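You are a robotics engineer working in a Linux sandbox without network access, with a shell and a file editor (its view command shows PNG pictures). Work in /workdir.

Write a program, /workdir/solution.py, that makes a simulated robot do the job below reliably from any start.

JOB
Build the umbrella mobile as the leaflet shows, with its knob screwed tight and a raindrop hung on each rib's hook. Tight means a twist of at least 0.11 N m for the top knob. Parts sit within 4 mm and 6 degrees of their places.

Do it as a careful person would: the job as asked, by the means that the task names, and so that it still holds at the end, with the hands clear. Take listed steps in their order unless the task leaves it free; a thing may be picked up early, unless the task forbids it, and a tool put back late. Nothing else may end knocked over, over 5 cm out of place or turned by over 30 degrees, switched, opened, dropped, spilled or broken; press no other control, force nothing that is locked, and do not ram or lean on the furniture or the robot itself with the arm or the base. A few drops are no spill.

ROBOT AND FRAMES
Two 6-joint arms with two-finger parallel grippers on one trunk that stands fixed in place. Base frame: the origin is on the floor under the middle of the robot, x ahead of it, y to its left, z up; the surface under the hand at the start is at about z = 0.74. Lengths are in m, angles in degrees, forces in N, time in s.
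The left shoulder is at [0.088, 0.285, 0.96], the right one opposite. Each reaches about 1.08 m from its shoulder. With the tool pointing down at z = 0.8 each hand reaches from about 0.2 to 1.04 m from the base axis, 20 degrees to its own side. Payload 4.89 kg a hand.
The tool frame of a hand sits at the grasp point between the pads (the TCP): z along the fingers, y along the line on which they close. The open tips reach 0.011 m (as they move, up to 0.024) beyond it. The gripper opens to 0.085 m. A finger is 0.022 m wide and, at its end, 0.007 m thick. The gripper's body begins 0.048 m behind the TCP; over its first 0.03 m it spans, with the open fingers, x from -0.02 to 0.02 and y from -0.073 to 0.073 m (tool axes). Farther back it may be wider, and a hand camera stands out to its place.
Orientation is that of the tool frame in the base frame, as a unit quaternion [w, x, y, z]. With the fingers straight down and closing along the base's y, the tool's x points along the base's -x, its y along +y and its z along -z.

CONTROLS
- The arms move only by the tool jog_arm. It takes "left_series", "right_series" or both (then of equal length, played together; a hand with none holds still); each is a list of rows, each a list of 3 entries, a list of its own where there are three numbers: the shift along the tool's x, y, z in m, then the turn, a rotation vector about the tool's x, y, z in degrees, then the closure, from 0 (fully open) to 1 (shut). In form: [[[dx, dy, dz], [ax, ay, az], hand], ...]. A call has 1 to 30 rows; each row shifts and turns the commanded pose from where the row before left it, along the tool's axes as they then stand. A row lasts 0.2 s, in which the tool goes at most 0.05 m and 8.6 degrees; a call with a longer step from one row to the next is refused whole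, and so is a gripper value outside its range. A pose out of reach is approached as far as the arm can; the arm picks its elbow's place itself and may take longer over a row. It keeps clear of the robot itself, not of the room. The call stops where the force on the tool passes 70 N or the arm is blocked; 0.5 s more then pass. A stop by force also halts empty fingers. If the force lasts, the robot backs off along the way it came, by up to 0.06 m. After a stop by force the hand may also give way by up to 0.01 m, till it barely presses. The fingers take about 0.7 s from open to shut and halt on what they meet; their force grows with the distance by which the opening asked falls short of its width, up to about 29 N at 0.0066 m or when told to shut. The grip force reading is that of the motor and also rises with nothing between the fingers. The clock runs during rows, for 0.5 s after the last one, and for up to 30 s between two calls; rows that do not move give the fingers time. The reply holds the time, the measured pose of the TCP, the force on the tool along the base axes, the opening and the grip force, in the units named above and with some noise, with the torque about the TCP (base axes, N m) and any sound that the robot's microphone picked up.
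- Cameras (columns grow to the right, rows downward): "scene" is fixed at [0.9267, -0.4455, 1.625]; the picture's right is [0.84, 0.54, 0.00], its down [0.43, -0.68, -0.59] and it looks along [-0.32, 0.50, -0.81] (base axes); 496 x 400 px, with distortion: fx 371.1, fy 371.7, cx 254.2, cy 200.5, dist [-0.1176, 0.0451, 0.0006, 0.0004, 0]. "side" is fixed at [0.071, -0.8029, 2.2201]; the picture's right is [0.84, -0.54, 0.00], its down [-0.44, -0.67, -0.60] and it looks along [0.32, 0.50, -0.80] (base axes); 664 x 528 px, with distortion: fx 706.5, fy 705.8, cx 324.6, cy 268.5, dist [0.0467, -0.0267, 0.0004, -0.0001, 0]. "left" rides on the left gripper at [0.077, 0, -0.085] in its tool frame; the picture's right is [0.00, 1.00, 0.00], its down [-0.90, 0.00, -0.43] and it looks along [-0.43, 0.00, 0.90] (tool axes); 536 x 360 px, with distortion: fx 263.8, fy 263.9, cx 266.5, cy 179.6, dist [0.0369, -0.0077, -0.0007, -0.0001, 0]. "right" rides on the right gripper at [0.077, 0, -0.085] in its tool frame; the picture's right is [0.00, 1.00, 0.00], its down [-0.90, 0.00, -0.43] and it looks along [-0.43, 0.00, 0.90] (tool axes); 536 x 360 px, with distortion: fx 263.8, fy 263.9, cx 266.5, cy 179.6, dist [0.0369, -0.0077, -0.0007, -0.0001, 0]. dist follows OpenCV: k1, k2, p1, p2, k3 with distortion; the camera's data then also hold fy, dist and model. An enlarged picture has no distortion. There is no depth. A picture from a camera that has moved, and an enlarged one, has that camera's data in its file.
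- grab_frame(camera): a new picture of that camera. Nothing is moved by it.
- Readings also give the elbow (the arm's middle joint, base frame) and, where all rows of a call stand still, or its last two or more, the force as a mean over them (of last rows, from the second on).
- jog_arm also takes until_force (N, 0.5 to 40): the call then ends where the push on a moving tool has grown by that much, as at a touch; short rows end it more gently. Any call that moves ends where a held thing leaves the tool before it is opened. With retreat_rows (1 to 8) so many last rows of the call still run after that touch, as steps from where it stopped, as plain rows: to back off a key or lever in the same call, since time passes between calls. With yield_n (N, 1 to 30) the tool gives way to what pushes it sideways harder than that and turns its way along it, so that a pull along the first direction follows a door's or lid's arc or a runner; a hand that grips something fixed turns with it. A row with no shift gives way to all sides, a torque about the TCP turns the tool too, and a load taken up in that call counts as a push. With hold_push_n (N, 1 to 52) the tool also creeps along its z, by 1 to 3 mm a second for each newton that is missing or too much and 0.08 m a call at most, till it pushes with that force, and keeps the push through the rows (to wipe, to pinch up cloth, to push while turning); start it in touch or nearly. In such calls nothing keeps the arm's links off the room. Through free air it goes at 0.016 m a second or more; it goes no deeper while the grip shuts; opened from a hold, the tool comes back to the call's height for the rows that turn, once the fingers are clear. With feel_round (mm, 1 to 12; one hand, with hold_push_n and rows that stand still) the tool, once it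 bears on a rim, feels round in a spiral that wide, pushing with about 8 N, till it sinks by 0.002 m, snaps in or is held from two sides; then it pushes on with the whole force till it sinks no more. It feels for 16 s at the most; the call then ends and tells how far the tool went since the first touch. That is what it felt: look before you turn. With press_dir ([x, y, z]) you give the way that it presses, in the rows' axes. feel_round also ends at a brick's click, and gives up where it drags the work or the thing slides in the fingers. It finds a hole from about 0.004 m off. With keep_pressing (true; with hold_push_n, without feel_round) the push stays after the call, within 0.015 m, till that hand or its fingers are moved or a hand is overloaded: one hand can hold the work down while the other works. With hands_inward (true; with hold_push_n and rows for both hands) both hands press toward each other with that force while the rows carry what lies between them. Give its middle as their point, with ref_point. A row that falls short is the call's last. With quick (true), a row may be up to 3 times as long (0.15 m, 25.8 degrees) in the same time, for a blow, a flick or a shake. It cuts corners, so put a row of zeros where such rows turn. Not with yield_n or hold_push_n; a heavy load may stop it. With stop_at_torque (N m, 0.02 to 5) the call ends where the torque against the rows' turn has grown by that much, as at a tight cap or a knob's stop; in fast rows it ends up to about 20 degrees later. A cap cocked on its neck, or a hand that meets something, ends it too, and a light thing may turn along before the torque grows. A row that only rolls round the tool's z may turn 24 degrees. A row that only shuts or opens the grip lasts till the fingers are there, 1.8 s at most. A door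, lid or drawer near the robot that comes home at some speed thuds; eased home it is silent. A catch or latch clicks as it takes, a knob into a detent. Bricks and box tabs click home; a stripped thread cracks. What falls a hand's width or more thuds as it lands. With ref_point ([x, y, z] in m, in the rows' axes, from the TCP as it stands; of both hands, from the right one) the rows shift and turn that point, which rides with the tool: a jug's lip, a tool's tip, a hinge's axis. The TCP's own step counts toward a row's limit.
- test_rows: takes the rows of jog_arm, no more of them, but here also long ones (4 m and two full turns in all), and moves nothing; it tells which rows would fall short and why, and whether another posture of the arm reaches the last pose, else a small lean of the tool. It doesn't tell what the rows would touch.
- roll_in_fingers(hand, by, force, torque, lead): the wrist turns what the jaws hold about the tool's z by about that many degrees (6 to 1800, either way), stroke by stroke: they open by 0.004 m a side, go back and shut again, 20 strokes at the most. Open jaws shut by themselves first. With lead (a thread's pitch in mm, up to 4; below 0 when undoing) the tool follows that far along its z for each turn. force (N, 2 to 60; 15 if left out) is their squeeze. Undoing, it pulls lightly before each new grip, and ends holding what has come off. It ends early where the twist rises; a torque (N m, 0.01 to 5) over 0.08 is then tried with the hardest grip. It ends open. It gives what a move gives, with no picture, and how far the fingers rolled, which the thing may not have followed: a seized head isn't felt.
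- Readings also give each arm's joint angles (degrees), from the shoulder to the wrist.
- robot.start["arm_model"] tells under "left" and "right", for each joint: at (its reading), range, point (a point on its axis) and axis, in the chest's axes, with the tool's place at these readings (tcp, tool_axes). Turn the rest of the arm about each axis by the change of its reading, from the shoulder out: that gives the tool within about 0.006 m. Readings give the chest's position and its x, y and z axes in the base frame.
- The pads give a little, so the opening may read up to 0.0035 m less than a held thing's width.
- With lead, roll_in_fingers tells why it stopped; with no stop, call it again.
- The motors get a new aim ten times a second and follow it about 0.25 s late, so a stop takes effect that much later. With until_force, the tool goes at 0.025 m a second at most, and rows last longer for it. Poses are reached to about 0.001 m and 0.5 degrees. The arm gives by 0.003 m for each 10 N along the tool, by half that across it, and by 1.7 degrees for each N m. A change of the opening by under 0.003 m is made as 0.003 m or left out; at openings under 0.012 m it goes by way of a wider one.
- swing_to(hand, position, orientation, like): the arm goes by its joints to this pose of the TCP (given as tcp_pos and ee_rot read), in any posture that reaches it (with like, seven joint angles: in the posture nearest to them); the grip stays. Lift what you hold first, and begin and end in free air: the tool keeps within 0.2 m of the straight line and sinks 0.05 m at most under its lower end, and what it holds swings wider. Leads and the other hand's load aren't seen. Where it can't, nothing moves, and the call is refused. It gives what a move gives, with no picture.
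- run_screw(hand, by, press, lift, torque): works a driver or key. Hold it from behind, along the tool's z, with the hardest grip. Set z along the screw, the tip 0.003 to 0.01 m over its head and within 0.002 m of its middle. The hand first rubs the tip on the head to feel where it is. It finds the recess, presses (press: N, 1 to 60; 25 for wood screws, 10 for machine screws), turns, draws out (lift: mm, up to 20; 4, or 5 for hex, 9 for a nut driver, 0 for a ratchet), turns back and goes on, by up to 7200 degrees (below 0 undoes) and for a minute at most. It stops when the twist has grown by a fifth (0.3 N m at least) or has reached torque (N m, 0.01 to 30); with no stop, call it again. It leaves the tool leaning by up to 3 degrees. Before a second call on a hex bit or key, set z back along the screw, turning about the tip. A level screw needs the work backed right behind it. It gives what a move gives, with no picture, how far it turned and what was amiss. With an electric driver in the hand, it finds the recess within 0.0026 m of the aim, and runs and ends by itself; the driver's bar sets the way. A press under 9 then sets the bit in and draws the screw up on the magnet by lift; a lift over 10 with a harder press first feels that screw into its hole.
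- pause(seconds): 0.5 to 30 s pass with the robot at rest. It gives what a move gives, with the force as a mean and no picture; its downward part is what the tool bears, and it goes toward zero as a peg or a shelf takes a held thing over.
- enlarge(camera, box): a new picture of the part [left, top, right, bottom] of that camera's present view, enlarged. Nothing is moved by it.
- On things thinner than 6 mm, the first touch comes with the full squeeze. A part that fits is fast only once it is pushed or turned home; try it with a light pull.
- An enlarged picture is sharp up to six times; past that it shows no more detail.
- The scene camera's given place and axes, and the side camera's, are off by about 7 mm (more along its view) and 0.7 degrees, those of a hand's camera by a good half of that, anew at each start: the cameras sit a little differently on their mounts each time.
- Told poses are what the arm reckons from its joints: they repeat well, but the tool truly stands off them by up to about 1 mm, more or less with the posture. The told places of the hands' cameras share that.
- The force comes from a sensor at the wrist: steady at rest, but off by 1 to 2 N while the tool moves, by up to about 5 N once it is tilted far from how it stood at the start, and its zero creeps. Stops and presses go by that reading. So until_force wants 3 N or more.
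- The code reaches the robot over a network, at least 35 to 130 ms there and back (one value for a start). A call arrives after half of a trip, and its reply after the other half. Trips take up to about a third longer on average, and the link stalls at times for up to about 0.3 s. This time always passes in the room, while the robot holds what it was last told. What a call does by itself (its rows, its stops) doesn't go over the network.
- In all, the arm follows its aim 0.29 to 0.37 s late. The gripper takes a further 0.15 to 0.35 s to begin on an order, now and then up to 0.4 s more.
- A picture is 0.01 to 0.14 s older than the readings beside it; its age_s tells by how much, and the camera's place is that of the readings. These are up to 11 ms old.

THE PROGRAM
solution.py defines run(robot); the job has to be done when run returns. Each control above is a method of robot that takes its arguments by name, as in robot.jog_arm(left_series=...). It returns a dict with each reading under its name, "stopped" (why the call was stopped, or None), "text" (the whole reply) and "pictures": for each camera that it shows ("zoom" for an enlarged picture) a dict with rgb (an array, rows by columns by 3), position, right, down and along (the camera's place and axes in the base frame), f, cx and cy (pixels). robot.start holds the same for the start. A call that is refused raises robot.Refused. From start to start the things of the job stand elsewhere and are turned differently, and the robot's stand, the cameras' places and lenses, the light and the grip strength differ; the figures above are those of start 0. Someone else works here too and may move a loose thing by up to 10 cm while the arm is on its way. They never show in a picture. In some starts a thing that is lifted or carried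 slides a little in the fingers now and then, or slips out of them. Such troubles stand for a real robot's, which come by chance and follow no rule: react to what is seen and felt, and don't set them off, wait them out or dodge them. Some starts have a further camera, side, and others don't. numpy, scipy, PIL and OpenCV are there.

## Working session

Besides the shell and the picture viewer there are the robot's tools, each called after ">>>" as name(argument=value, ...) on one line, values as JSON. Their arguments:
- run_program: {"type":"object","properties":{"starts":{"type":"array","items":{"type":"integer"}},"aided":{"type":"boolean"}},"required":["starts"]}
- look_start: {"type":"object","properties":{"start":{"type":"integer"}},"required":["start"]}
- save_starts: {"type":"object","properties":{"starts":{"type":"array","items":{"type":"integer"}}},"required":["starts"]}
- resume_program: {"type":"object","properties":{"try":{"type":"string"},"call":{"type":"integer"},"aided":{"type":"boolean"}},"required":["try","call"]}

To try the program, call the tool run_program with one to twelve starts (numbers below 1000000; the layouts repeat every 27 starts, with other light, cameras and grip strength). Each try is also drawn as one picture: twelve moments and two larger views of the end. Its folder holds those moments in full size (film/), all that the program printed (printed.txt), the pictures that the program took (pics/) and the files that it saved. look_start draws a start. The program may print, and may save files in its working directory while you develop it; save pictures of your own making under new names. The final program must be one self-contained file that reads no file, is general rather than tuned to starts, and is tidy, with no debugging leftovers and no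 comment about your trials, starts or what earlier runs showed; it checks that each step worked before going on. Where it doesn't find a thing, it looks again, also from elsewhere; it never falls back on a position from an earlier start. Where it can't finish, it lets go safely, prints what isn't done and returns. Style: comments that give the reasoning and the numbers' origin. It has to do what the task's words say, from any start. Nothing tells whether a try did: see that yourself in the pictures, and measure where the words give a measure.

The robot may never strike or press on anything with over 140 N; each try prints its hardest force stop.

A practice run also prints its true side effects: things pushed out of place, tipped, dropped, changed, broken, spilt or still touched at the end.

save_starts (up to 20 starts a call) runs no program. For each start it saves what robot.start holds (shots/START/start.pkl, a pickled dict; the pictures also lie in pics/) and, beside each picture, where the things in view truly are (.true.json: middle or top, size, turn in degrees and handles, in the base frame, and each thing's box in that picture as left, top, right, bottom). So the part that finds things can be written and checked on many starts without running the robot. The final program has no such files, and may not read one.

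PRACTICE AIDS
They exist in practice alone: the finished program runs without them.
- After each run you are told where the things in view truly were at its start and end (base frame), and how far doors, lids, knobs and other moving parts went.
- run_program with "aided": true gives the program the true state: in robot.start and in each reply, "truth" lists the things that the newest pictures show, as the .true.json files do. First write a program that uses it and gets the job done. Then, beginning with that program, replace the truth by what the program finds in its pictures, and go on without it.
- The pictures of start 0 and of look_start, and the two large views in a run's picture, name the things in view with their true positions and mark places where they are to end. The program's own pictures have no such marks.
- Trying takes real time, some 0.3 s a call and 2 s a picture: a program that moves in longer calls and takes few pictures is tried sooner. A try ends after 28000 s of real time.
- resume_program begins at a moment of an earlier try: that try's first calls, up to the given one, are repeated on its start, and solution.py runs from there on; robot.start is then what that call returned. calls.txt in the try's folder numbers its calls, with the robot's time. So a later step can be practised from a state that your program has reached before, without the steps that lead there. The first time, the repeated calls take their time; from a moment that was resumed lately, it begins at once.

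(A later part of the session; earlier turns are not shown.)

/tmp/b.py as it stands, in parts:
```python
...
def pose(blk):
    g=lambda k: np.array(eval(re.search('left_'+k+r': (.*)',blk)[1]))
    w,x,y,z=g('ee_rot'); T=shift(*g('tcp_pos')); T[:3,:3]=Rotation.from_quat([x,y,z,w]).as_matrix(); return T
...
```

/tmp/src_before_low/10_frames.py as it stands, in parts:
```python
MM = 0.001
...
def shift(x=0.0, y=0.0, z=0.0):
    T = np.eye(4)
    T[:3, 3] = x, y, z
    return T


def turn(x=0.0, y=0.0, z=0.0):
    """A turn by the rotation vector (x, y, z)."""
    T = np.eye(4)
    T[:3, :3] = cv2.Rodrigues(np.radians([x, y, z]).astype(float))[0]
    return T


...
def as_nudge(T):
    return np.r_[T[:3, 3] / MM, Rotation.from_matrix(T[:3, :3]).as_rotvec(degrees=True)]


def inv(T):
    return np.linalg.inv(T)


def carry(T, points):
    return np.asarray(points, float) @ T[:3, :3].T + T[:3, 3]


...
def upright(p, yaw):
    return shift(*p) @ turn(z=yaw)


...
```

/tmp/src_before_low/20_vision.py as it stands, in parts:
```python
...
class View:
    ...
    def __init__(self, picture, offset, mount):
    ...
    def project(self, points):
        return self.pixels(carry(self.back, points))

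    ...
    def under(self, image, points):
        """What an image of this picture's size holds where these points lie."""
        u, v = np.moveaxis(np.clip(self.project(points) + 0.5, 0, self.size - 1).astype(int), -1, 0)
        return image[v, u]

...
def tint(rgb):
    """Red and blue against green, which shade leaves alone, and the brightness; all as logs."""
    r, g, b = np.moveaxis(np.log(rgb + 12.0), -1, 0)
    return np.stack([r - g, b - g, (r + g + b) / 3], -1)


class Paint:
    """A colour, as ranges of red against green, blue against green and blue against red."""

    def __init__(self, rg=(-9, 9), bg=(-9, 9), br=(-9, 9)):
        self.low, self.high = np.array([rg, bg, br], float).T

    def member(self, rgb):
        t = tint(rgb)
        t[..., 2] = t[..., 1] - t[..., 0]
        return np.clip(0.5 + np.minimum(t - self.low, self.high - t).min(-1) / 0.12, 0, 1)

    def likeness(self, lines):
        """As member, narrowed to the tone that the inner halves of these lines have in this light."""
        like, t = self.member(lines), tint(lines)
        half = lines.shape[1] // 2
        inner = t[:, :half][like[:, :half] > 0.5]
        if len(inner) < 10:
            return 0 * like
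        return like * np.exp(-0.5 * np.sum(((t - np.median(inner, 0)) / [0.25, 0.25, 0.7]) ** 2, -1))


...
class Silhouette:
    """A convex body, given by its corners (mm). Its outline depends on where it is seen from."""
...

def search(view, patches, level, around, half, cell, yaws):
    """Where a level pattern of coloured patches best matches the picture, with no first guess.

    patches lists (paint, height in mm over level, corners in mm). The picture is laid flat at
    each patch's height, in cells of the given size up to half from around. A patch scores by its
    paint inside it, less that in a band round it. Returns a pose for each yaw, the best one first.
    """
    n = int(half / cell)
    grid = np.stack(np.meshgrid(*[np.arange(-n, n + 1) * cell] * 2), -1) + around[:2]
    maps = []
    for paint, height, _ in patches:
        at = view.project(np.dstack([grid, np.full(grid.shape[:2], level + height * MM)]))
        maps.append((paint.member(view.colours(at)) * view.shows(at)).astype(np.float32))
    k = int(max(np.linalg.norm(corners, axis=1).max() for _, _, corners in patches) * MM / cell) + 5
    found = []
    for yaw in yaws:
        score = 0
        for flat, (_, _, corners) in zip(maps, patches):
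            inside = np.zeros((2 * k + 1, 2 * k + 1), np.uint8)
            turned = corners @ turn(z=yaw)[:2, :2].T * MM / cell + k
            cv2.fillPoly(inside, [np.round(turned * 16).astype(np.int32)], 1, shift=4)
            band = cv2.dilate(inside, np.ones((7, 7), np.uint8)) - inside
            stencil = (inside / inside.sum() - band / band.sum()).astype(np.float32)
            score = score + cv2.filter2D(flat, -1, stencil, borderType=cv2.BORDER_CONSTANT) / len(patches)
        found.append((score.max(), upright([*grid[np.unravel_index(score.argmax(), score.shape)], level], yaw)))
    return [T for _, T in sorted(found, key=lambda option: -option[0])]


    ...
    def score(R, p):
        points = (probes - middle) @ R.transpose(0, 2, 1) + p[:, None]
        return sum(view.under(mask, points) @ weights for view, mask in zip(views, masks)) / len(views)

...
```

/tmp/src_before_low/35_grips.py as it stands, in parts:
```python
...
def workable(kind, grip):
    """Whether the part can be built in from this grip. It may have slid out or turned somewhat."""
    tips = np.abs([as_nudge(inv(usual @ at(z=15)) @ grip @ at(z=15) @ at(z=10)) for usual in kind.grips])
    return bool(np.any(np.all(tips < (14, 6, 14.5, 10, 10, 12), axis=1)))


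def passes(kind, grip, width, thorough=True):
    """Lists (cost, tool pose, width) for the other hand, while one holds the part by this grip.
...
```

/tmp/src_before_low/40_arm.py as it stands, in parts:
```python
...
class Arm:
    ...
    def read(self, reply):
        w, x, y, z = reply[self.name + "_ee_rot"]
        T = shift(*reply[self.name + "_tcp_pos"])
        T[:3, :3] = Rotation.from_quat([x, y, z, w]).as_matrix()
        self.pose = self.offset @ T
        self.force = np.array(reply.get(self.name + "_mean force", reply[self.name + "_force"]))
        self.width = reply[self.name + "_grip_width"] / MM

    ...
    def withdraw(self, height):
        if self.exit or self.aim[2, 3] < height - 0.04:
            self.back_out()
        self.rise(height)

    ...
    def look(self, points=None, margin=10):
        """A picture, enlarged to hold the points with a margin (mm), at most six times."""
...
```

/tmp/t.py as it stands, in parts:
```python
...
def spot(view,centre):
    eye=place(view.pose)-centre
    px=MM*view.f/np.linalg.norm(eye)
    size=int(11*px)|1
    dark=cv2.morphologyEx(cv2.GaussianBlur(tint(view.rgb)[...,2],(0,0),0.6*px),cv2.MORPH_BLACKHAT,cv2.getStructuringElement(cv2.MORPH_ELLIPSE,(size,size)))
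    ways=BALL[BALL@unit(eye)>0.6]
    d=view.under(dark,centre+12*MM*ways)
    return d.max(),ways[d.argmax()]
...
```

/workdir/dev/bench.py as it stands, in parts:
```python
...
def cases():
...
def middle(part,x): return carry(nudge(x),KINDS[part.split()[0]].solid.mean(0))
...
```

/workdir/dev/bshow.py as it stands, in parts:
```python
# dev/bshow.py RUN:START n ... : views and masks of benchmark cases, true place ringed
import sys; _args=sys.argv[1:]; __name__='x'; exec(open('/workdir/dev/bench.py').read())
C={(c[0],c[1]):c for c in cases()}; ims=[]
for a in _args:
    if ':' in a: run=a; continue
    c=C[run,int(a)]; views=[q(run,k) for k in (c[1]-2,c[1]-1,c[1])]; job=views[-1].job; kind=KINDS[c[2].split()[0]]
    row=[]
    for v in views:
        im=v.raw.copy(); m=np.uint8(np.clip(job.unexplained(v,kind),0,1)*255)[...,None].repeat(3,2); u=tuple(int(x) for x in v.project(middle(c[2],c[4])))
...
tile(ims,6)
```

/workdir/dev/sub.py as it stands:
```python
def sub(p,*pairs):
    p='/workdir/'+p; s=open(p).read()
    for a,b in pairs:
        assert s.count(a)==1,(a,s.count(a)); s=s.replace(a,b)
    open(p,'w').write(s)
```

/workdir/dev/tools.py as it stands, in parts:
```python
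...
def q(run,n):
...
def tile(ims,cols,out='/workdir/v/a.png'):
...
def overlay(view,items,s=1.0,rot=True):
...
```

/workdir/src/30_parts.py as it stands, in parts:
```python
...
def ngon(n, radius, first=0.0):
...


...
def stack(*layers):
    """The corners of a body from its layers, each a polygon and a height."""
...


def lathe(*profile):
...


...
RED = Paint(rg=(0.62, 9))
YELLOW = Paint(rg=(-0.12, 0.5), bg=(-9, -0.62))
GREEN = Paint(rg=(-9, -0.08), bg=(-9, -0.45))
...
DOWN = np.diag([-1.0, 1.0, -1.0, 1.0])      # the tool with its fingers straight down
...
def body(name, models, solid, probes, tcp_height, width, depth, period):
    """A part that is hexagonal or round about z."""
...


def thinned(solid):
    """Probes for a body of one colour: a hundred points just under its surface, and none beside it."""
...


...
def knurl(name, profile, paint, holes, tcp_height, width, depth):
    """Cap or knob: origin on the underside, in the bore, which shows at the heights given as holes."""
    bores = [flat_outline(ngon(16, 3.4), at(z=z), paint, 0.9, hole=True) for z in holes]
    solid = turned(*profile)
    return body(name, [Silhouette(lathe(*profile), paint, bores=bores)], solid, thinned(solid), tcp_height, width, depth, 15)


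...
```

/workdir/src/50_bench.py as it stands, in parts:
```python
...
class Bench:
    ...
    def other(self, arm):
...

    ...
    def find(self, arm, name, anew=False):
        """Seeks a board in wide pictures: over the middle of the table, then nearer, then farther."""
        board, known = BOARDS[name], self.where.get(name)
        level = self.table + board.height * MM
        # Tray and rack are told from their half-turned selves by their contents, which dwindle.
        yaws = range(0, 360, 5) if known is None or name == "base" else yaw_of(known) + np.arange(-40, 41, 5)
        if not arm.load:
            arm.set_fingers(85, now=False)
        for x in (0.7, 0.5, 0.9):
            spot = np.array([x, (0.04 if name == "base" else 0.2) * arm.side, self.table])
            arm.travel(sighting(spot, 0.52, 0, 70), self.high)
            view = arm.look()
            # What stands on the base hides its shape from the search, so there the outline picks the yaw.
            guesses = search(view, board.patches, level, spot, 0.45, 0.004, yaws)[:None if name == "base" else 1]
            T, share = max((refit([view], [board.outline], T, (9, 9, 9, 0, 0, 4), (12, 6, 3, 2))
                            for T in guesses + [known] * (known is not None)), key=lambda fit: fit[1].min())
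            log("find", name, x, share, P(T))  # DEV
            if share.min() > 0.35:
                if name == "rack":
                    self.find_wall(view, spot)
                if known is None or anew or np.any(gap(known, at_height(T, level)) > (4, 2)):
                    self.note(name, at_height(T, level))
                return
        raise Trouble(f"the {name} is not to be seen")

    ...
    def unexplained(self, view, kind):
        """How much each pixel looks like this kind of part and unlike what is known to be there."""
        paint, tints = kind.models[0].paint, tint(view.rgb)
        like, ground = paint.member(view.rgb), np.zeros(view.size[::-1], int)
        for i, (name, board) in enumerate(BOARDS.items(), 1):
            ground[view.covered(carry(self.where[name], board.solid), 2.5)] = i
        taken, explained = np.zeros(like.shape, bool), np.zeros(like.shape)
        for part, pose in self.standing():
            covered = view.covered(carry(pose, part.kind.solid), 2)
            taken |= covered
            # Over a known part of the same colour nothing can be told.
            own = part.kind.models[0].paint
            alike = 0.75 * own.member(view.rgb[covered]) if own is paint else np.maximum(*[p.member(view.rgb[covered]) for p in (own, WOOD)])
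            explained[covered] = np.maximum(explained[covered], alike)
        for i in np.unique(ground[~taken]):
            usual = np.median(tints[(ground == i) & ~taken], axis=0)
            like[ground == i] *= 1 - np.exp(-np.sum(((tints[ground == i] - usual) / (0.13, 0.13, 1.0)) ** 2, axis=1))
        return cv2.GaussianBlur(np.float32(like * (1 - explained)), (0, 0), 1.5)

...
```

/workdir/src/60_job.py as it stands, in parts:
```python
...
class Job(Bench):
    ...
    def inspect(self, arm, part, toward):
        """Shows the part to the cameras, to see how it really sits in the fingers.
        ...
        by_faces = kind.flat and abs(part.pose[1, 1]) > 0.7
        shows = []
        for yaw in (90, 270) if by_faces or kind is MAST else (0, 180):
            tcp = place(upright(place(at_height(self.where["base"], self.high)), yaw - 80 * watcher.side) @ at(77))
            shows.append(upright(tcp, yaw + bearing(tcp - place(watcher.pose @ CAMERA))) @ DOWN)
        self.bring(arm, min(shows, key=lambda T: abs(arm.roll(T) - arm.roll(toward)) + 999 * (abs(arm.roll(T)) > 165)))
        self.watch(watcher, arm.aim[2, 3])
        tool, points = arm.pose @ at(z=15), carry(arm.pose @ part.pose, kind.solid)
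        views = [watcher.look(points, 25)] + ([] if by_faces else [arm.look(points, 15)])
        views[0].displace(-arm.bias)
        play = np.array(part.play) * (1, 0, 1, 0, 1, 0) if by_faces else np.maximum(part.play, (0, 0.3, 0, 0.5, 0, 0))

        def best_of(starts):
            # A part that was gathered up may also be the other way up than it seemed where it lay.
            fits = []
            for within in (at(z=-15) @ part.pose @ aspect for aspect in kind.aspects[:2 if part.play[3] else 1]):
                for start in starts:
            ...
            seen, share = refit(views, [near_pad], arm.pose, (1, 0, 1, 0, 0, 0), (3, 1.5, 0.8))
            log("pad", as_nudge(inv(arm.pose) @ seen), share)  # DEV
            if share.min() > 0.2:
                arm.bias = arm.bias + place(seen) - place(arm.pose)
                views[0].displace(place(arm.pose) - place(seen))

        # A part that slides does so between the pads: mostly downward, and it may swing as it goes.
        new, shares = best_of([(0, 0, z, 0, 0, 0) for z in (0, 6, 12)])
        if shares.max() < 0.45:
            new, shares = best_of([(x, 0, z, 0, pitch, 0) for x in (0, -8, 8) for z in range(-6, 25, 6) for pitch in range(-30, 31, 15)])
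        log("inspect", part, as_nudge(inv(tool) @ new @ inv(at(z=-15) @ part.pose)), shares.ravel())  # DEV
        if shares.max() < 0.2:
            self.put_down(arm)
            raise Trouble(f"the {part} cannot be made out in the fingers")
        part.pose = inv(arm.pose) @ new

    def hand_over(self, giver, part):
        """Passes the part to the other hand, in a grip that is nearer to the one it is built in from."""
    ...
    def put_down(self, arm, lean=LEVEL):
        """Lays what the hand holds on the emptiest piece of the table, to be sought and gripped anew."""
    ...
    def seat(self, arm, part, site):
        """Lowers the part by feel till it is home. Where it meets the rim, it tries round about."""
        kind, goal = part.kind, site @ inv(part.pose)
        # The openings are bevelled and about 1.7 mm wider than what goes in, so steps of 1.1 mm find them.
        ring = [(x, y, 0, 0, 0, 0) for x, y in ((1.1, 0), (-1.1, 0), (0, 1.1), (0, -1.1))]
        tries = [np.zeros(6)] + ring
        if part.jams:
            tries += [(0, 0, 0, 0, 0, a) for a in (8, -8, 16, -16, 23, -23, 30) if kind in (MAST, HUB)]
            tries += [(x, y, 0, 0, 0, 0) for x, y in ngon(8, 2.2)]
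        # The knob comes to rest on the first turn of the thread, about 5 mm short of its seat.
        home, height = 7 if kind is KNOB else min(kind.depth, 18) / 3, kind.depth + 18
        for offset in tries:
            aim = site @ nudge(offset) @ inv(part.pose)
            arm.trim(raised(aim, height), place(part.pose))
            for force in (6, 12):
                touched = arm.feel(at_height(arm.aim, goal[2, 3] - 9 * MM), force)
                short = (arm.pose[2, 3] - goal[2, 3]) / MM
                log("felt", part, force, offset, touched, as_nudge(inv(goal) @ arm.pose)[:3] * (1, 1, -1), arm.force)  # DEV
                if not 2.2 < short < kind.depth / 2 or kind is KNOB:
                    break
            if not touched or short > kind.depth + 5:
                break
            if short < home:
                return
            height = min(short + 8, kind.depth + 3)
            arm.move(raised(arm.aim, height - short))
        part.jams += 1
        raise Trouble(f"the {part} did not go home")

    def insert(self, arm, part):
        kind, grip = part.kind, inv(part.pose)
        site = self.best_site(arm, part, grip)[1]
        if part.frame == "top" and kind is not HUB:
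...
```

View /workdir/v/a.png

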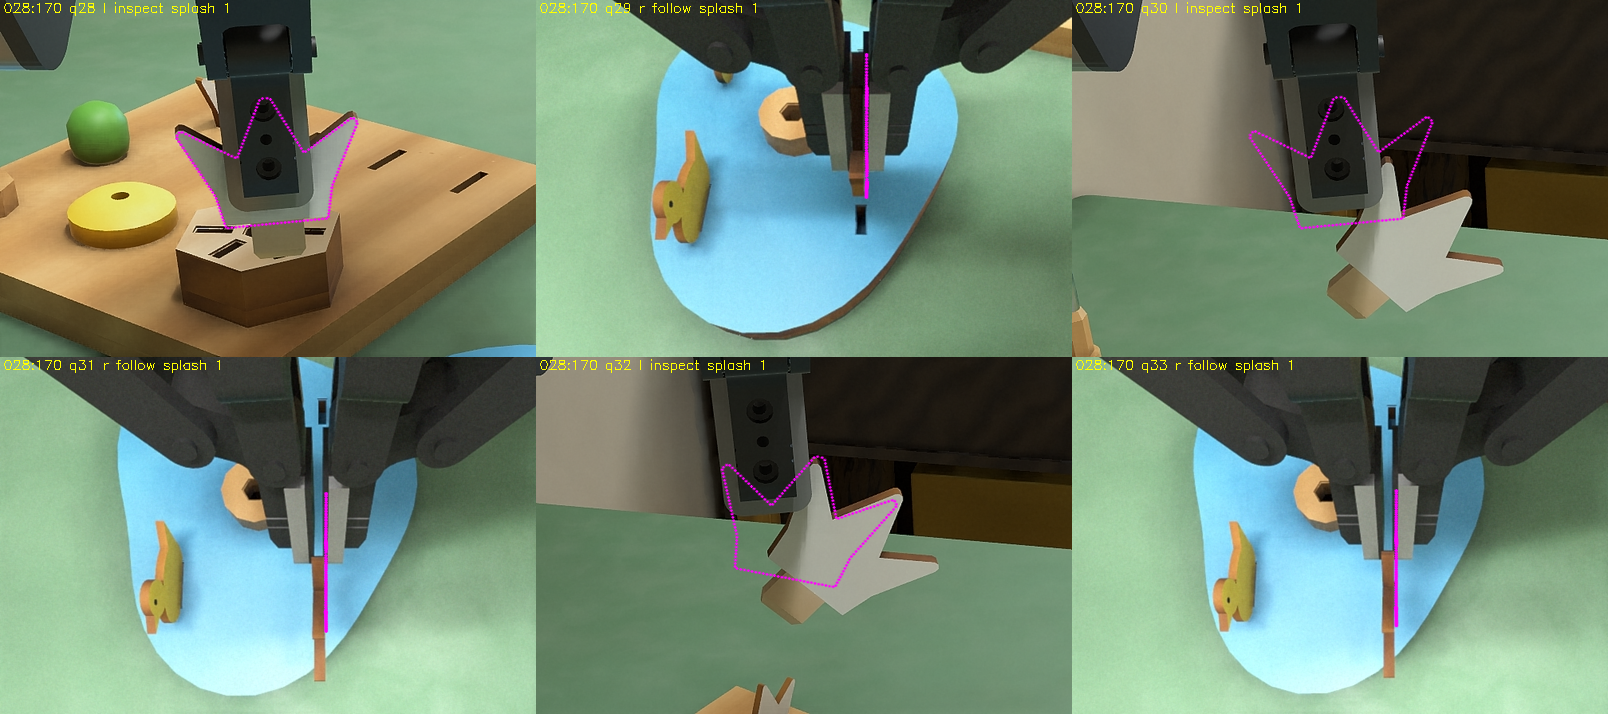

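```bash
cd /workdir && cp -r src src_028 && cat > /tmp/e1.py <<'EOF'
exec(open('/workdir/dev/sub.py').read())
sub('/workdir/src/20_vision.py',
('''def search(view, patches, level, around, half, cell, yaws):
    """Where a level pattern of coloured patches best matches the picture, with no first guess.

    patches lists (paint, height in mm over level, corners in mm). The picture is laid flat at
    each patch's height, in cells of the given size up to half from around. A patch scores by its
    paint inside it, less that in a band round it. Returns a pose for each yaw, the best one first.
    """
    n = int(half / cell)
    grid = np.stack(np.meshgrid(*[np.arange(-n, n + 1) * cell] * 2), -1) + around[:2]
    maps = []
    for paint, height, _ in patches:
        at = view.project(np.dstack([grid, np.full(grid.shape[:2], level + height * MM)]))
''','''def search(view, patches, plane, half, cell, yaws):
    """Where in a plane a pattern of coloured patches best matches the picture, with no first guess.

    patches lists (paint, height in mm over the plane, corners in mm). The picture is laid flat at each
    patch's height, in cells of the given size up to half from the plane's origin. A patch scores by its
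    paint inside it, less that in a band round it. Returns a pose for each yaw, the best one first.
    """
    n = int(half / cell)
    grid = np.stack(np.meshgrid(*[np.arange(-n, n + 1) * cell] * 2, 0), -1)[:, :, 0]
    maps = []
    for paint, height, _ in patches:
        at = view.project(carry(plane @ shift(z=height * MM), grid))
'''),
('''upright([*grid[np.unravel_index(score.argmax(), score.shape)], level], yaw)))''','''plane @ upright(grid[np.unravel_index(score.argmax(), score.shape)], yaw)))'''))
sub('/workdir/src/50_bench.py',
('search(view, board.patches, level, spot, 0.45, 0.004, yaws)','search(view, board.patches, shift(*spot[:2], level), 0.45, 0.004, yaws)'))
sub('/workdir/src/60_job.py',
('''        if shares.max() < 0.45:
            new, shares = best_of([(x, 0, z, 0, pitch, 0) for x in (0, -8, 8) for z in range(-6, 25, 6) for pitch in range(-30, 31, 15)])
''','''        if shares.max() < 0.45:
            starts = [(x, 0, z, 0, pitch, 0) for x in (0, -8, 8) for z in range(-6, 25, 6) for pitch in range(-30, 31, 15)]
            if by_faces:
                # A plate may hang by a mere corner, so it is also sought all over the plane between the pads.
                plane, face = arm.pose @ part.pose @ turn(x=90), kind.models[0].faces[0]
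                found = search(views[0], [(face.paint, 0, face.points[:, ::2] / MM)], plane, 0.09, 0.001, range(-120, 121, 8))
                starts += [as_nudge(inv(tool) @ T @ inv(plane) @ tool) for T in found]
            new, shares = best_of(starts)
'''),
('''        if shares.max() < 0.2:
            self.put_down(arm)''','''        if shares.max() < (0.3 if by_faces else 0.2):
            self.put_down(arm)'''),
('watcher.look(points, 25)]','watcher.look(points, 30)]'),
('''        part.jams += 1
''','''        part.jams += 1
        # It may sit in the fingers otherwise than it seems to, so every third time it is gripped anew.
        if part.jams % 3 == 0:
            arm.withdraw(self.high)
            self.put_down(arm)
'''))
EOF
python3 /tmp/e1.py
cat > dev/insp.py <<'EOF'
# dev/insp.py RUN:START n ... : re-runs Job.inspect offline on stored pictures (plates by faces: one view)
exec(open('/workdir/dev/tools.py').read())
ims=[]
for a in sys.argv[1:]:
    if ':' in a: run=a; continue
    v=q(run,a); j=v.job; arm=j.left if j.left.load else j.right; part=arm.load; w=j.other(arm)
    j.watch=j.bring=lambda *a,**k:None; j.put_down=lambda *a:print('PUT DOWN')
    w.look=lambda *a:v; arm.look=lambda *a:q(run,int(A)+1); A=a
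    t=time.time()
    try: j.inspect(arm,part,arm.pose)
    except Trouble as e: print(e)
    print(run,a,'%.1fs'%(time.time()-t),workable(part.kind,inv(part.pose)),len(passes(part.kind,inv(part.pose),4)))
    ims.append(overlay(v,[(arm.pose@part.pose,m) for m in part.kind.models]))
tile(ims,3)
EOF
python3 dev/insp.py 028:170 30 32 34 36 38 39 020:63 106 020:65 85 019:36 62
```

```text
pad [-0.24  0.    0.81 -0.   -0.   -0.  ] [[0.4]]
inspect splash 1 [  5.81   0.    15.57  -0.   -18.82  -0.  ] [0.25]
028:170 30 0.9s True 644
pad [ 0.05  0.   -0.01  0.    0.    0.  ] [[0.33]]
inspect splash 1 [-0.18  0.   -0.54  0.    1.64  0.  ] [0.25]
028:170 32 1.0s True 608
pad [ 0.16 -0.    0.42  0.    0.    0.  ] [[0.45]]
inspect splash 1 [-0.41  0.   -0.1   0.    4.14  0.  ] [0.25]
028:170 34 1.1s True 639
pad [-0.18  0.    0.1  -0.    0.    0.  ] [[0.32]]
inspect splash 1 [-0.44  0.    0.54 -0.    5.99  0.  ] [0.23]
028:170 36 1.0s True 670
pad [ 0.14  0.    0.09 -0.    0.   -0.  ] [[0.45]]
inspect splash 1 [ 0.28 -0.   15.21 -0.    9.22 -0.  ] [0.24]
028:170 38 1.0s False 1039
pad [ 0.28  0.   -0.69 -0.    0.    0.  ] [[0.73]]
inspect splash 1 [ -0.12  -0.    -6.94   0.   -20.95   0.  ] [0.16]
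PUT DOWN
the splash 1 cannot be made out in the fingers
028:170 39 1.1s False 5
pad [ 0.16  0.    0.38  0.   -0.   -0.  ] [[0.25]]
inspect splash 2 [-0.17 -0.    0.07 -0.   -0.04 -0.  ] [0.27]
020:63 106 1.0s True 1054
pad [-0.08 -0.   -0.55  0.   -0.    0.  ] [[0.27]]
inspect splash 2 [-1.18 -0.   -0.    0.   -0.19  0.  ] [0.36]
020:65 85 1.2s True 1104
pad [ 0.34  0.   -0.15  0.    0.   -0.  ] [[0.35]]
inspect splash 2 [ 0.16  0.   -0.58  0.    0.21  0.  ] [0.38]
019:36 62 0.9s True 1040Traceback (most recent call last):
  File "/tmp/e1.py", line 2, in <module>
    sub('/workdir/src/20_vision.py',
    ~~~^^^^^^^^^^^^^^^^^^^^^^^^^^^^^
    ('''def search(view, patches, level, around, half, cell, yaws):
    ^^^^^^^^^^^^^^^^^^^^^^^^^^^^^^^^^^^^^^^^^^^^^^^^^^^^^^^^^^^^^^^
    ...<23 lines>...
    '''),
    ^^^^^
    ('''upright([*grid[np.unravel_index(score.argmax(), score.shape)], level], yaw)))''','''plane @ upright(grid[np.unravel_index(score.argmax(), score.shape)], yaw)))'''))
    ^^^^^^^^^^^^^^^^^^^^^^^^^^^^^^^^^^^^^^^^^^^^^^^^^^^^^^^^^^^^^^^^^^^^^^^^^^^^^^^^^^^^^^^^^^^^^^^^^^^^^^^^^^^^^^^^^^^^^^^^^^^^^^^^^^^^^^^^^^^^^^^^^^^^^^^^^^^^^^^^^^^^^^^^
  File "<string>", line 2, in sub
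FileNotFoundError: [Errno 2] No such file or directory: '/workdir//workdir/src/20_vision.py'
```

```bash
cd /workdir && sed -i "s#'/workdir/src/#'src/#" /tmp/e1.py && python3 /tmp/e1.py && python3 dev/insp.py 028:170 30 32 34 36 38 39 020:63 106 020:65 85 019:36 62
```

```text
pad [-0.24  0.    0.81 -0.   -0.   -0.  ] [[0.4]]
inspect splash 1 [ 18.32  -0.    23.58  -0.   -50.78  -0.  ] [0.88]
028:170 30 1.5s False 2
pad [ 0.05  0.   -0.01  0.    0.    0.  ] [[0.33]]
inspect splash 1 [ 21.72   0.     6.16  -0.   -28.7    0.  ] [0.88]
028:170 32 1.5s False 2
pad [ 0.16 -0.    0.42  0.    0.    0.  ] [[0.45]]
inspect splash 1 [ 21.64   0.     5.03   0.   -26.06   0.  ] [0.88]
028:170 34 1.5s False 2
pad [-0.18  0.    0.1  -0.    0.    0.  ] [[0.32]]
inspect splash 1 [ 21.92   0.     3.54   0.   -23.74   0.  ] [0.89]
028:170 36 1.5s False 1
pad [ 0.14  0.    0.09 -0.    0.   -0.  ] [[0.45]]
inspect splash 1 [ 21.77  -0.    10.99   0.   -37.17  -0.  ] [0.86]
028:170 38 1.4s False 2
pad [ 0.28  0.   -0.69 -0.    0.    0.  ] [[0.73]]
inspect splash 1 [-27.54   0.    -8.21  -0.    46.41   0.  ] [0.69]
028:170 39 1.5s False 1104
pad [ 0.16  0.    0.38  0.   -0.   -0.  ] [[0.25]]
inspect splash 2 [-0.17 -0.    0.07 -0.   -0.04 -0.  ] [0.27]
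PUT DOWN
the splash 2 cannot be made out in the fingers
020:63 106 1.5s True 1051
pad [-0.08 -0.   -0.55  0.   -0.    0.  ] [[0.27]]
inspect splash 2 [-1.18 -0.   -0.    0.   -0.19  0.  ] [0.36]
020:65 85 1.5s True 1104
pad [ 0.34  0.   -0.15  0.    0.   -0.  ] [[0.35]]
inspect splash 2 [ 0.16  0.   -0.58  0.    0.21  0.  ] [0.38]
019:36 62 1.4s True 1040
```

```bash
cd /workdir && cat > /tmp/e2.py <<'EOF'
exec(open('/workdir/dev/sub.py').read())
sub('src/60_job.py',("        if shares.max() < (0.3 if by_faces else 0.2):","        if shares.max() < 0.2:"))
sub('src/20_vision.py',
('''    def __init__(self, rg=(-9, 9), bg=(-9, 9), br=(-9, 9)):
        self.low, self.high = np.array([rg, bg, br], float).T

    def member(self, rgb):
        t = tint(rgb)
        t[..., 2] = t[..., 1] - t[..., 0]
''','''    def __init__(self, rg=(-9, 9), bg=(-9, 9), br=(-9, 9), glare=0.0):
        self.low, self.high = np.array([rg, bg, br], float).T
        self.glare = glare      # by how much less the lack of blue shows where green is overexposed

    def tone(self, rgb):
        t = tint(rgb)
        t[..., 1] *= 1 + self.glare * np.clip((rgb[..., 1] - 190) / 50, 0, 1)
        return t

    def member(self, rgb):
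        t = self.tone(rgb)
        t[..., 2] = t[..., 1] - t[..., 0]
'''),
("like, t = self.member(lines), tint(lines)","like, t = self.member(lines), self.tone(lines)"))
sub('src/30_parts.py',("YELLOW = Paint(rg=(-0.12, 0.5), bg=(-9, -0.62))","YELLOW = Paint(rg=(-0.12, 0.5), bg=(-9, -0.62), glare=1.2)"))
EOF
python3 /tmp/e2.py; git status 2>/dev/null | head -1; mv src src_new; cp -r src_028 src; OMP_NUM_THREADS=1 python3 dev/bench.py 'cap|duck'; rm -r src; mv src_new src; OMP_NUM_THREADS=1 python3 dev/bench.py 'cap|duck'
```

```text
021:84 132 cap old 0.00 new 0.00 off 999
028:170 277 cap old 0.00 new 0.00 off 999
028:170 280 cap old 0.00 new 0.00 off 999
028:170 352 cap old 0.00 new 0.00 off 999
028:170 355 cap old 0.00 new 0.00 off 999
028:170 427 cap old 0.00 new 0.00 off 999
028:170 430 cap old 0.00 new 0.00 off 999
028:170 508 cap old 0.00 new 0.00 off 999
17 of 25 mean merit 0.454
028:170 277 cap old 0.00 new 0.00 off 999
028:170 280 cap old 0.00 new 0.00 off 999
028:170 352 cap old 0.00 new 0.00 off 999
028:170 355 cap old 0.00 new 0.00 off 999
028:170 427 cap old 0.00 new 0.00 off 999
028:170 430 cap old 0.00 new 0.00 off 999
028:170 502 cap old 0.19 new 0.00 off 999
028:170 508 cap old 0.00 new 0.00 off 999
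17 of 25 mean merit 0.467
```

```bash
cd /workdir && python3 dev/bshow.py 028:170 277 280 352 502 021:84 132 && grep -n "cap" runs/028_start170/log.txt | grep -v guess | cut -c1-170 | head -12
```

```text
1300:c1154 p270 t2596 == checkpoint cap stored
1302:c1160 p271 t2615 gripped cap 42.1 43 [-0.83  0.68  0.27]
1305:c1165 p271 t2626 CHAOS cap [ 665.06   82.82 1074.27]
1306:c1165 p271 t2626 TROUBLE the cap has been dropped on purpose
1335:c1181 p277 t2672 locate cap [0.67 0.08 0.77] 0 None
1360:c1187 p280 t2688 locate cap [0.47 0.08 0.77] 0 None
1365:c1194 p283 t2705 locate cap [ 0.67 -0.12  0.77] 0 None
1370:c1201 p286 t2723 locate cap [0.67 0.28 0.77] 0 None
1395:c1207 p289 t2736 locate cap [0.87 0.08 0.77] 0 None
1400:c1214 p292 t2756 locate cap [ 0.47 -0.12  0.77] 0 None
1405:c1221 p295 t2775 locate cap [0.47 0.28 0.77] 0 None
1410:c1228 p298 t2793 locate cap [ 0.87 -0.12  0.77] 0 None
```

View /workdir/v/a.png

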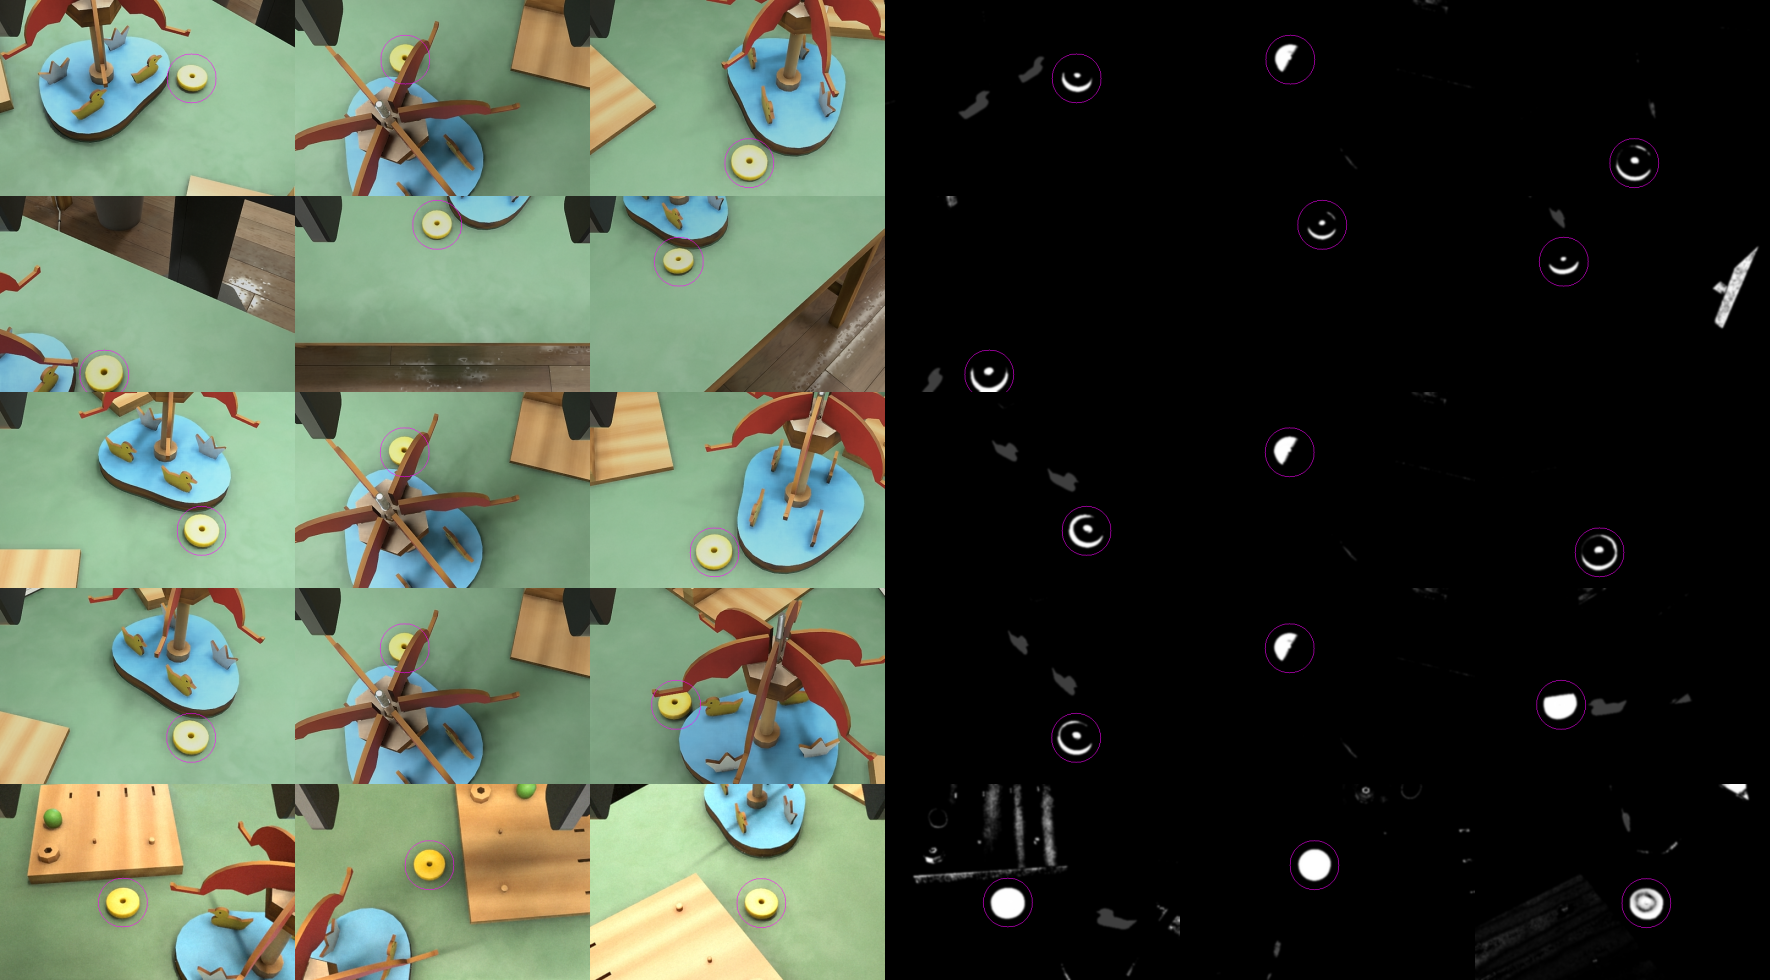

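```bash
cd /workdir && cat > /tmp/t.py <<'EOF'
__name__='x'; exec(open('/workdir/dev/bench.py').read())
C={(c[0],c[1]):c for c in cases()}
for run,n in (('028:170',277),('028:170',280),('028:170',352),('021:84',132)):
    c=C[run,n]; m=middle(c[2],c[4])
    for k in (n-2,n-1,n):
        v=q(run,k); pts=m+np.c_[ngon(12,0.012),np.full(12,0.005)]
        col=np.median(v.under(v.rgb,pts),0); tab=np.median(v.under(v.rgb,m+np.c_[ngon(12,0.04),np.full(12,-0.007)]),0)
        print(run,k,col.round(),tint(col),'table',tab.round(),tint(tab),'max',np.percentile(v.rgb.reshape(-1,3),99.9,axis=0).round())
EOF
python3 /tmp/t.py
```

```text
028:170 275 [224. 228. 199.] [-0.02 -0.13  5.43] table [152. 196. 158.] [-0.23 -0.2   5.19] max [225. 229. 231.]
028:170 276 [218. 219. 140.] [-0.01 -0.42  5.3 ] table [129. 162. 137.] [-0.21 -0.16  5.04] max [219. 222. 224.]
028:170 277 [212. 216. 186.] [-0.02 -0.14  5.38] table [141. 181. 144.] [-0.23 -0.21  5.11] max [216. 217. 219.]
028:170 278 [207. 210. 169.] [-0.02 -0.21  5.33] table [137. 173. 138.] [-0.21 -0.21  5.08] max [209. 211. 213.]
028:170 279 [209. 213. 182.] [-0.02 -0.15  5.36] table [140. 179. 142.] [-0.23 -0.21  5.1 ] max [211. 214. 216.]
028:170 280 [199. 203. 171.] [-0.02 -0.16  5.31] table [131. 168. 133.] [-0.23 -0.21  5.05] max [201. 204. 206.]
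028:170 350 [236. 240. 208.] [-0.02 -0.13  5.48] table [151. 192. 153.] [-0.22 -0.21  5.17] max [239. 241. 244.]
028:170 351 [229. 232. 145.] [-0.02 -0.44  5.35] table [137. 166. 138.] [-0.18 -0.17  5.06] max [230. 233. 236.]
028:170 352 [219. 223. 192.] [-0.02 -0.14  5.41] table [146. 186. 148.] [-0.23 -0.21  5.14] max [221. 224. 226.]
021:84 130 [254. 250. 117.] [ 0.02 -0.71  5.34] table [134. 163. 116.] [-0.18 -0.31  5.  ] max [255. 255. 251.]
021:84 131 [253. 205.  50.] [ 0.2  -1.25  5.03] table [119. 146. 101.] [-0.19 -0.34  4.89] max [255. 224. 243.]
021:84 132 [254. 255. 187.] [-0.   -0.29  5.49] table [169. 198. 147.] [-0.15 -0.27  5.2 ] max [255. 255. 255.]
```

```bash
cd /workdir && cat > /tmp/e3.py <<'EOF'
exec(open('/workdir/dev/sub.py').read())
sub('src/20_vision.py',
('''    def __init__(self, rg=(-9, 9), bg=(-9, 9), br=(-9, 9), glare=0.0):
        self.low, self.high = np.array([rg, bg, br], float).T
        self.glare = glare      # by how much less the lack of blue shows where green is overexposed

    def tone(self, rgb):
        t = tint(rgb)
        t[..., 1] *= 1 + self.glare * np.clip((rgb[..., 1] - 190) / 50, 0, 1)
        return t

    def member(self, rgb):
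        t = self.tone(rgb)
''','''    def __init__(self, rg=(-9, 9), bg=(-9, 9), br=(-9, 9)):
        self.low, self.high = np.array([rg, bg, br], float).T

    def member(self, rgb):
        t = tint(rgb)
'''),
("like, t = self.member(lines), self.tone(lines)","like, t = self.member(lines), tint(lines)"))
sub('src/30_parts.py',(", glare=1.2)",")"))
sub('src/50_bench.py',
('''        like, ground = paint.member(view.rgb), np.zeros(view.size[::-1], int)
''','''        like, ground = paint.member(view.rgb), np.zeros(view.size[::-1], int)
        # Glare, with two channels at their limit, washes a colour out. It counts where that colour is round it.
        glare = np.median(view.rgb, axis=-1) > 0.95 * np.percentile(view.rgb.max(-1), 99.9)
        like = np.maximum(like, glare * np.minimum(8 * cv2.GaussianBlur(like, (0, 0), 20), 1))
'''))
EOF
python3 /tmp/e3.py; cat dev/rec.py; OMP_NUM_THREADS=1 python3 dev/bench.py 'cap|duck'
```

```text
# dev/rec.py [-v] RUN:START n [n ...]: re-run recognise on views n-2..n, draw the result
exec(open('/workdir/dev/tools.py').read())
def meet(views):
    A=0;b=0
    for v in views:
        d=unit(v.pose[:3,:3]@np.r_[(v.size/2-v.centre)/v.f,1]); M=np.eye(3)-np.outer(d,d); A=A+M; b=b+M@place(v.pose)
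    return np.linalg.solve(A,b)
def rec(run,n):
    views=[q(run,k) for k in (n-2,n-1,n)]; v=views[-1]; close=v.f>900
    t=time.time(); merit,T=v.job.recognise(v.part,views,meet(views),close)
    return views,merit,T,time.time()-t
if __name__=='__main__' and len(sys.argv)>1:
    QUIET='-v' not in sys.argv; ims=[]
    for a in sys.argv[1:]:
        if a=='-v': continue
        if ':' in a: run=a; continue
        views,merit,T,t=rec(run,int(a)); part=views[-1].part
        print(run,a,part,'%.2f'%merit,None if T is None else as_nudge(T@shift(*part.kind.solid.mean(0))),'%.1fs'%t)
        ims+=[overlay(v,[] if T is None else [(T,m) for m in part.kind.models],float(os.environ.get('S',0.6))) for v in views]
    tile(ims,int(os.environ.get('C',6)))
021:84 132 cap old 0.00 new 0.00 off 999
021:84 165 cap old 0.44 new 0.00 off 999
028:170 277 cap old 0.00 new 0.00 off 999
028:170 280 cap old 0.00 new 0.00 off 999
028:170 352 cap old 0.00 new 0.00 off 999
028:170 355 cap old 0.00 new 0.00 off 999
028:170 427 cap old 0.00 new 0.00 off 999
028:170 430 cap old 0.00 new 0.00 off 999
028:170 502 cap old 0.19 new 0.00 off 999
028:170 508 cap old 0.00 new 0.00 off 999
15 of 25 mean merit 0.429
```

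```bash
cd /workdir && grep -n -B26 "p132 .*locate cap" runs/021_start84/log.txt | cut -c1-170; grep -n "closer cap" runs/021_start84/log.txt | cut -c1-170
```

```text
382-c535 p128 t1207 find rack 0.7 [[0.9]] [0.6108 0.2667 0.7483 yaw -91.88]
383-c538 p129 t1215 find tray 0.7 [[0.93]] [0.5739 -0.2756 0.7600 yaw -100.32]
384-c544 p132 t1230    guess -51.5 0.404 [0. 0. 0.] [ 600.28 -234.93  764.84   -0.     -0.   -100.3 ]
385-c544 p132 t1230    guess -51.5 0.404 [0. 0. 0.] [ 600.13 -234.9   769.34  115.33 -138.2    -0.  ]
386-c544 p132 t1230    guess -51.6 0.4 [0. 0. 0.] [446.29  12.1  937.82  -0.66  -0.03 -28.15]
387-c544 p132 t1230    guess -51.9 0.4 [0. 0. 0.] [446.23  12.01 942.33 173.97 -43.61   0.05]
388-c544 p132 t1230    guess -7.25 1 [0.12 0.36 0.23] [ 586.6  -128.47  741.49  -29.71  112.58  -78.01]
389-c544 p132 t1230    guess -55.5 1 [0.16 0.26 0.02] [ 588.87 -130.69  744.26   60.92  -87.44 -115.24]
390-c544 p132 t1230    guess -29.7 1 [0.18 0.23 0.16] [ 586.4  -128.79  741.2   -85.05   47.92  116.09]
391-c544 p132 t1230    guess -29.5 1 [0.12 0.39 0.04] [ 584.53 -126.62  743.38   23.31  105.11  -33.01]
392-c544 p132 t1230    guess -15.8 1 [0.17 0.28 0.2 ] [ 586.57 -128.97  742.41   86.4    53.93   15.11]
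393-c544 p132 t1230    guess -61.9 1 [0.16 0.19 0.05] [ 588.   -131.32  743.79  -87.21  -14.2    56.69]
394-c544 p132 t1230    guess -14.5 1 [0.21 0.28 0.17] [ 586.14 -130.82  736.07  -55.27  -36.29   17.74]
395-c544 p132 t1230    guess 67.6 1 [0.31 0.72 0.11] [ 584.18 -126.39  742.55  136.49   35.28   40.48]
396-c544 p132 t1230    guess -16 1 [0.19 0.35 0.1 ] [ 587.79 -128.57  736.85  -19.71  -63.48  -31.94]
397-c544 p132 t1230    guess 77.2 1 [0.32 0.79 0.08] [ 583.78 -126.23  742.82  152.64  -46.67   64.35]
398-c544 p132 t1230    guess 90.5 1 [0.19 0.94 0.15] [ 583.74 -126.15  741.57  -57.41  152.3   -25.9 ]
399-c544 p132 t1230    guess 93.3 1 [0.24 0.89 0.17] [ 583.4  -125.97  742.81   20.03  -23.55 -135.94]
400-c544 p132 t1230    guess -25.6 1 [0.28 0.29 0.03] [ 586.   -128.95  732.   -115.34   10.02  -54.89]
401-c544 p132 t1230    guess -38.3 1 [0.23 0.24 0.06] [ 587.48 -125.78  732.91   53.15  -47.11  -11.93]
402-c544 p132 t1230    guess -21.3 1 [0.19 0.3  0.14] [ 584.43 -132.6   729.25   96.1    19.07  -88.64]
403-c544 p132 t1230    guess -49.8 1 [0.2  0.18 0.06] [ 582.09 -133.99  732.11  -54.21   84.11    8.76]
404-c544 p132 t1230    guess 84.6 1 [0.31 0.91 0.04] [ 584.18 -125.89  741.53  157.92   42.72   60.65]
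405-c544 p132 t1230    guess 24.8 1 [0.09 0.75 0.06] [ 585.14 -125.8   737.45   -9.21  -37.55   27.81]
406-c544 p132 t1230    guess -40.5 1 [0.14 0.29 0.06] [ 585.16 -125.46  740.54  -19.59   87.82   31.99]
407-c544 p132 t1230    guess -53.9 1 [0.13 0.23 0.06] [ 587.84 -125.16  739.12  114.13   39.64 -116.81]
408:c544 p132 t1230 locate cap [ 0.55 -0.13  0.77] 0 None
373:c519 p126 t1162 closer cap [ 0.6  -0.23  0.76] 0.616 [ 598.26 -235.13  759.78    1.21   -1.33  -98.93]
579:c630 p168 t1469 closer cap [ 0.58 -0.13  0.75] 0.579 [ 581.26 -125.59  743.75   -1.07   -0.43 -106.33]
```

```bash
cd /workdir && cat > /tmp/e4.py <<'EOF'
exec(open('/workdir/dev/sub.py').read())
sub('src/30_parts.py',
('''    return body(name, [Silhouette(lathe(*profile), paint, bores=bores)], solid, thinned(solid), tcp_height, width, depth, 15)
''','''    probes = thinned(solid)[0], stack((ngon(24, width / 2 + 5), solid[:, 2].mean() / MM)) * MM
    return body(name, [Silhouette(lathe(*profile), paint, bores=bores)], solid, probes, tcp_height, width, depth, 15)
'''))
EOF
python3 /tmp/e4.py; OMP_NUM_THREADS=1 python3 dev/bench.py 'cap|duck'; python3 dev/bshow.py 028:170 277 280 352 502 021:84 165
```

```text
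028:170 277 cap old 0.00 new 0.00 off 999
028:170 280 cap old 0.00 new 0.00 off 999
028:170 352 cap old 0.00 new 0.00 off 999
028:170 355 cap old 0.00 new 0.00 off 999
028:170 427 cap old 0.00 new 0.00 off 999
028:170 430 cap old 0.00 new 0.00 off 999
028:170 508 cap old 0.00 new 0.00 off 999
18 of 25 mean merit 0.494
```

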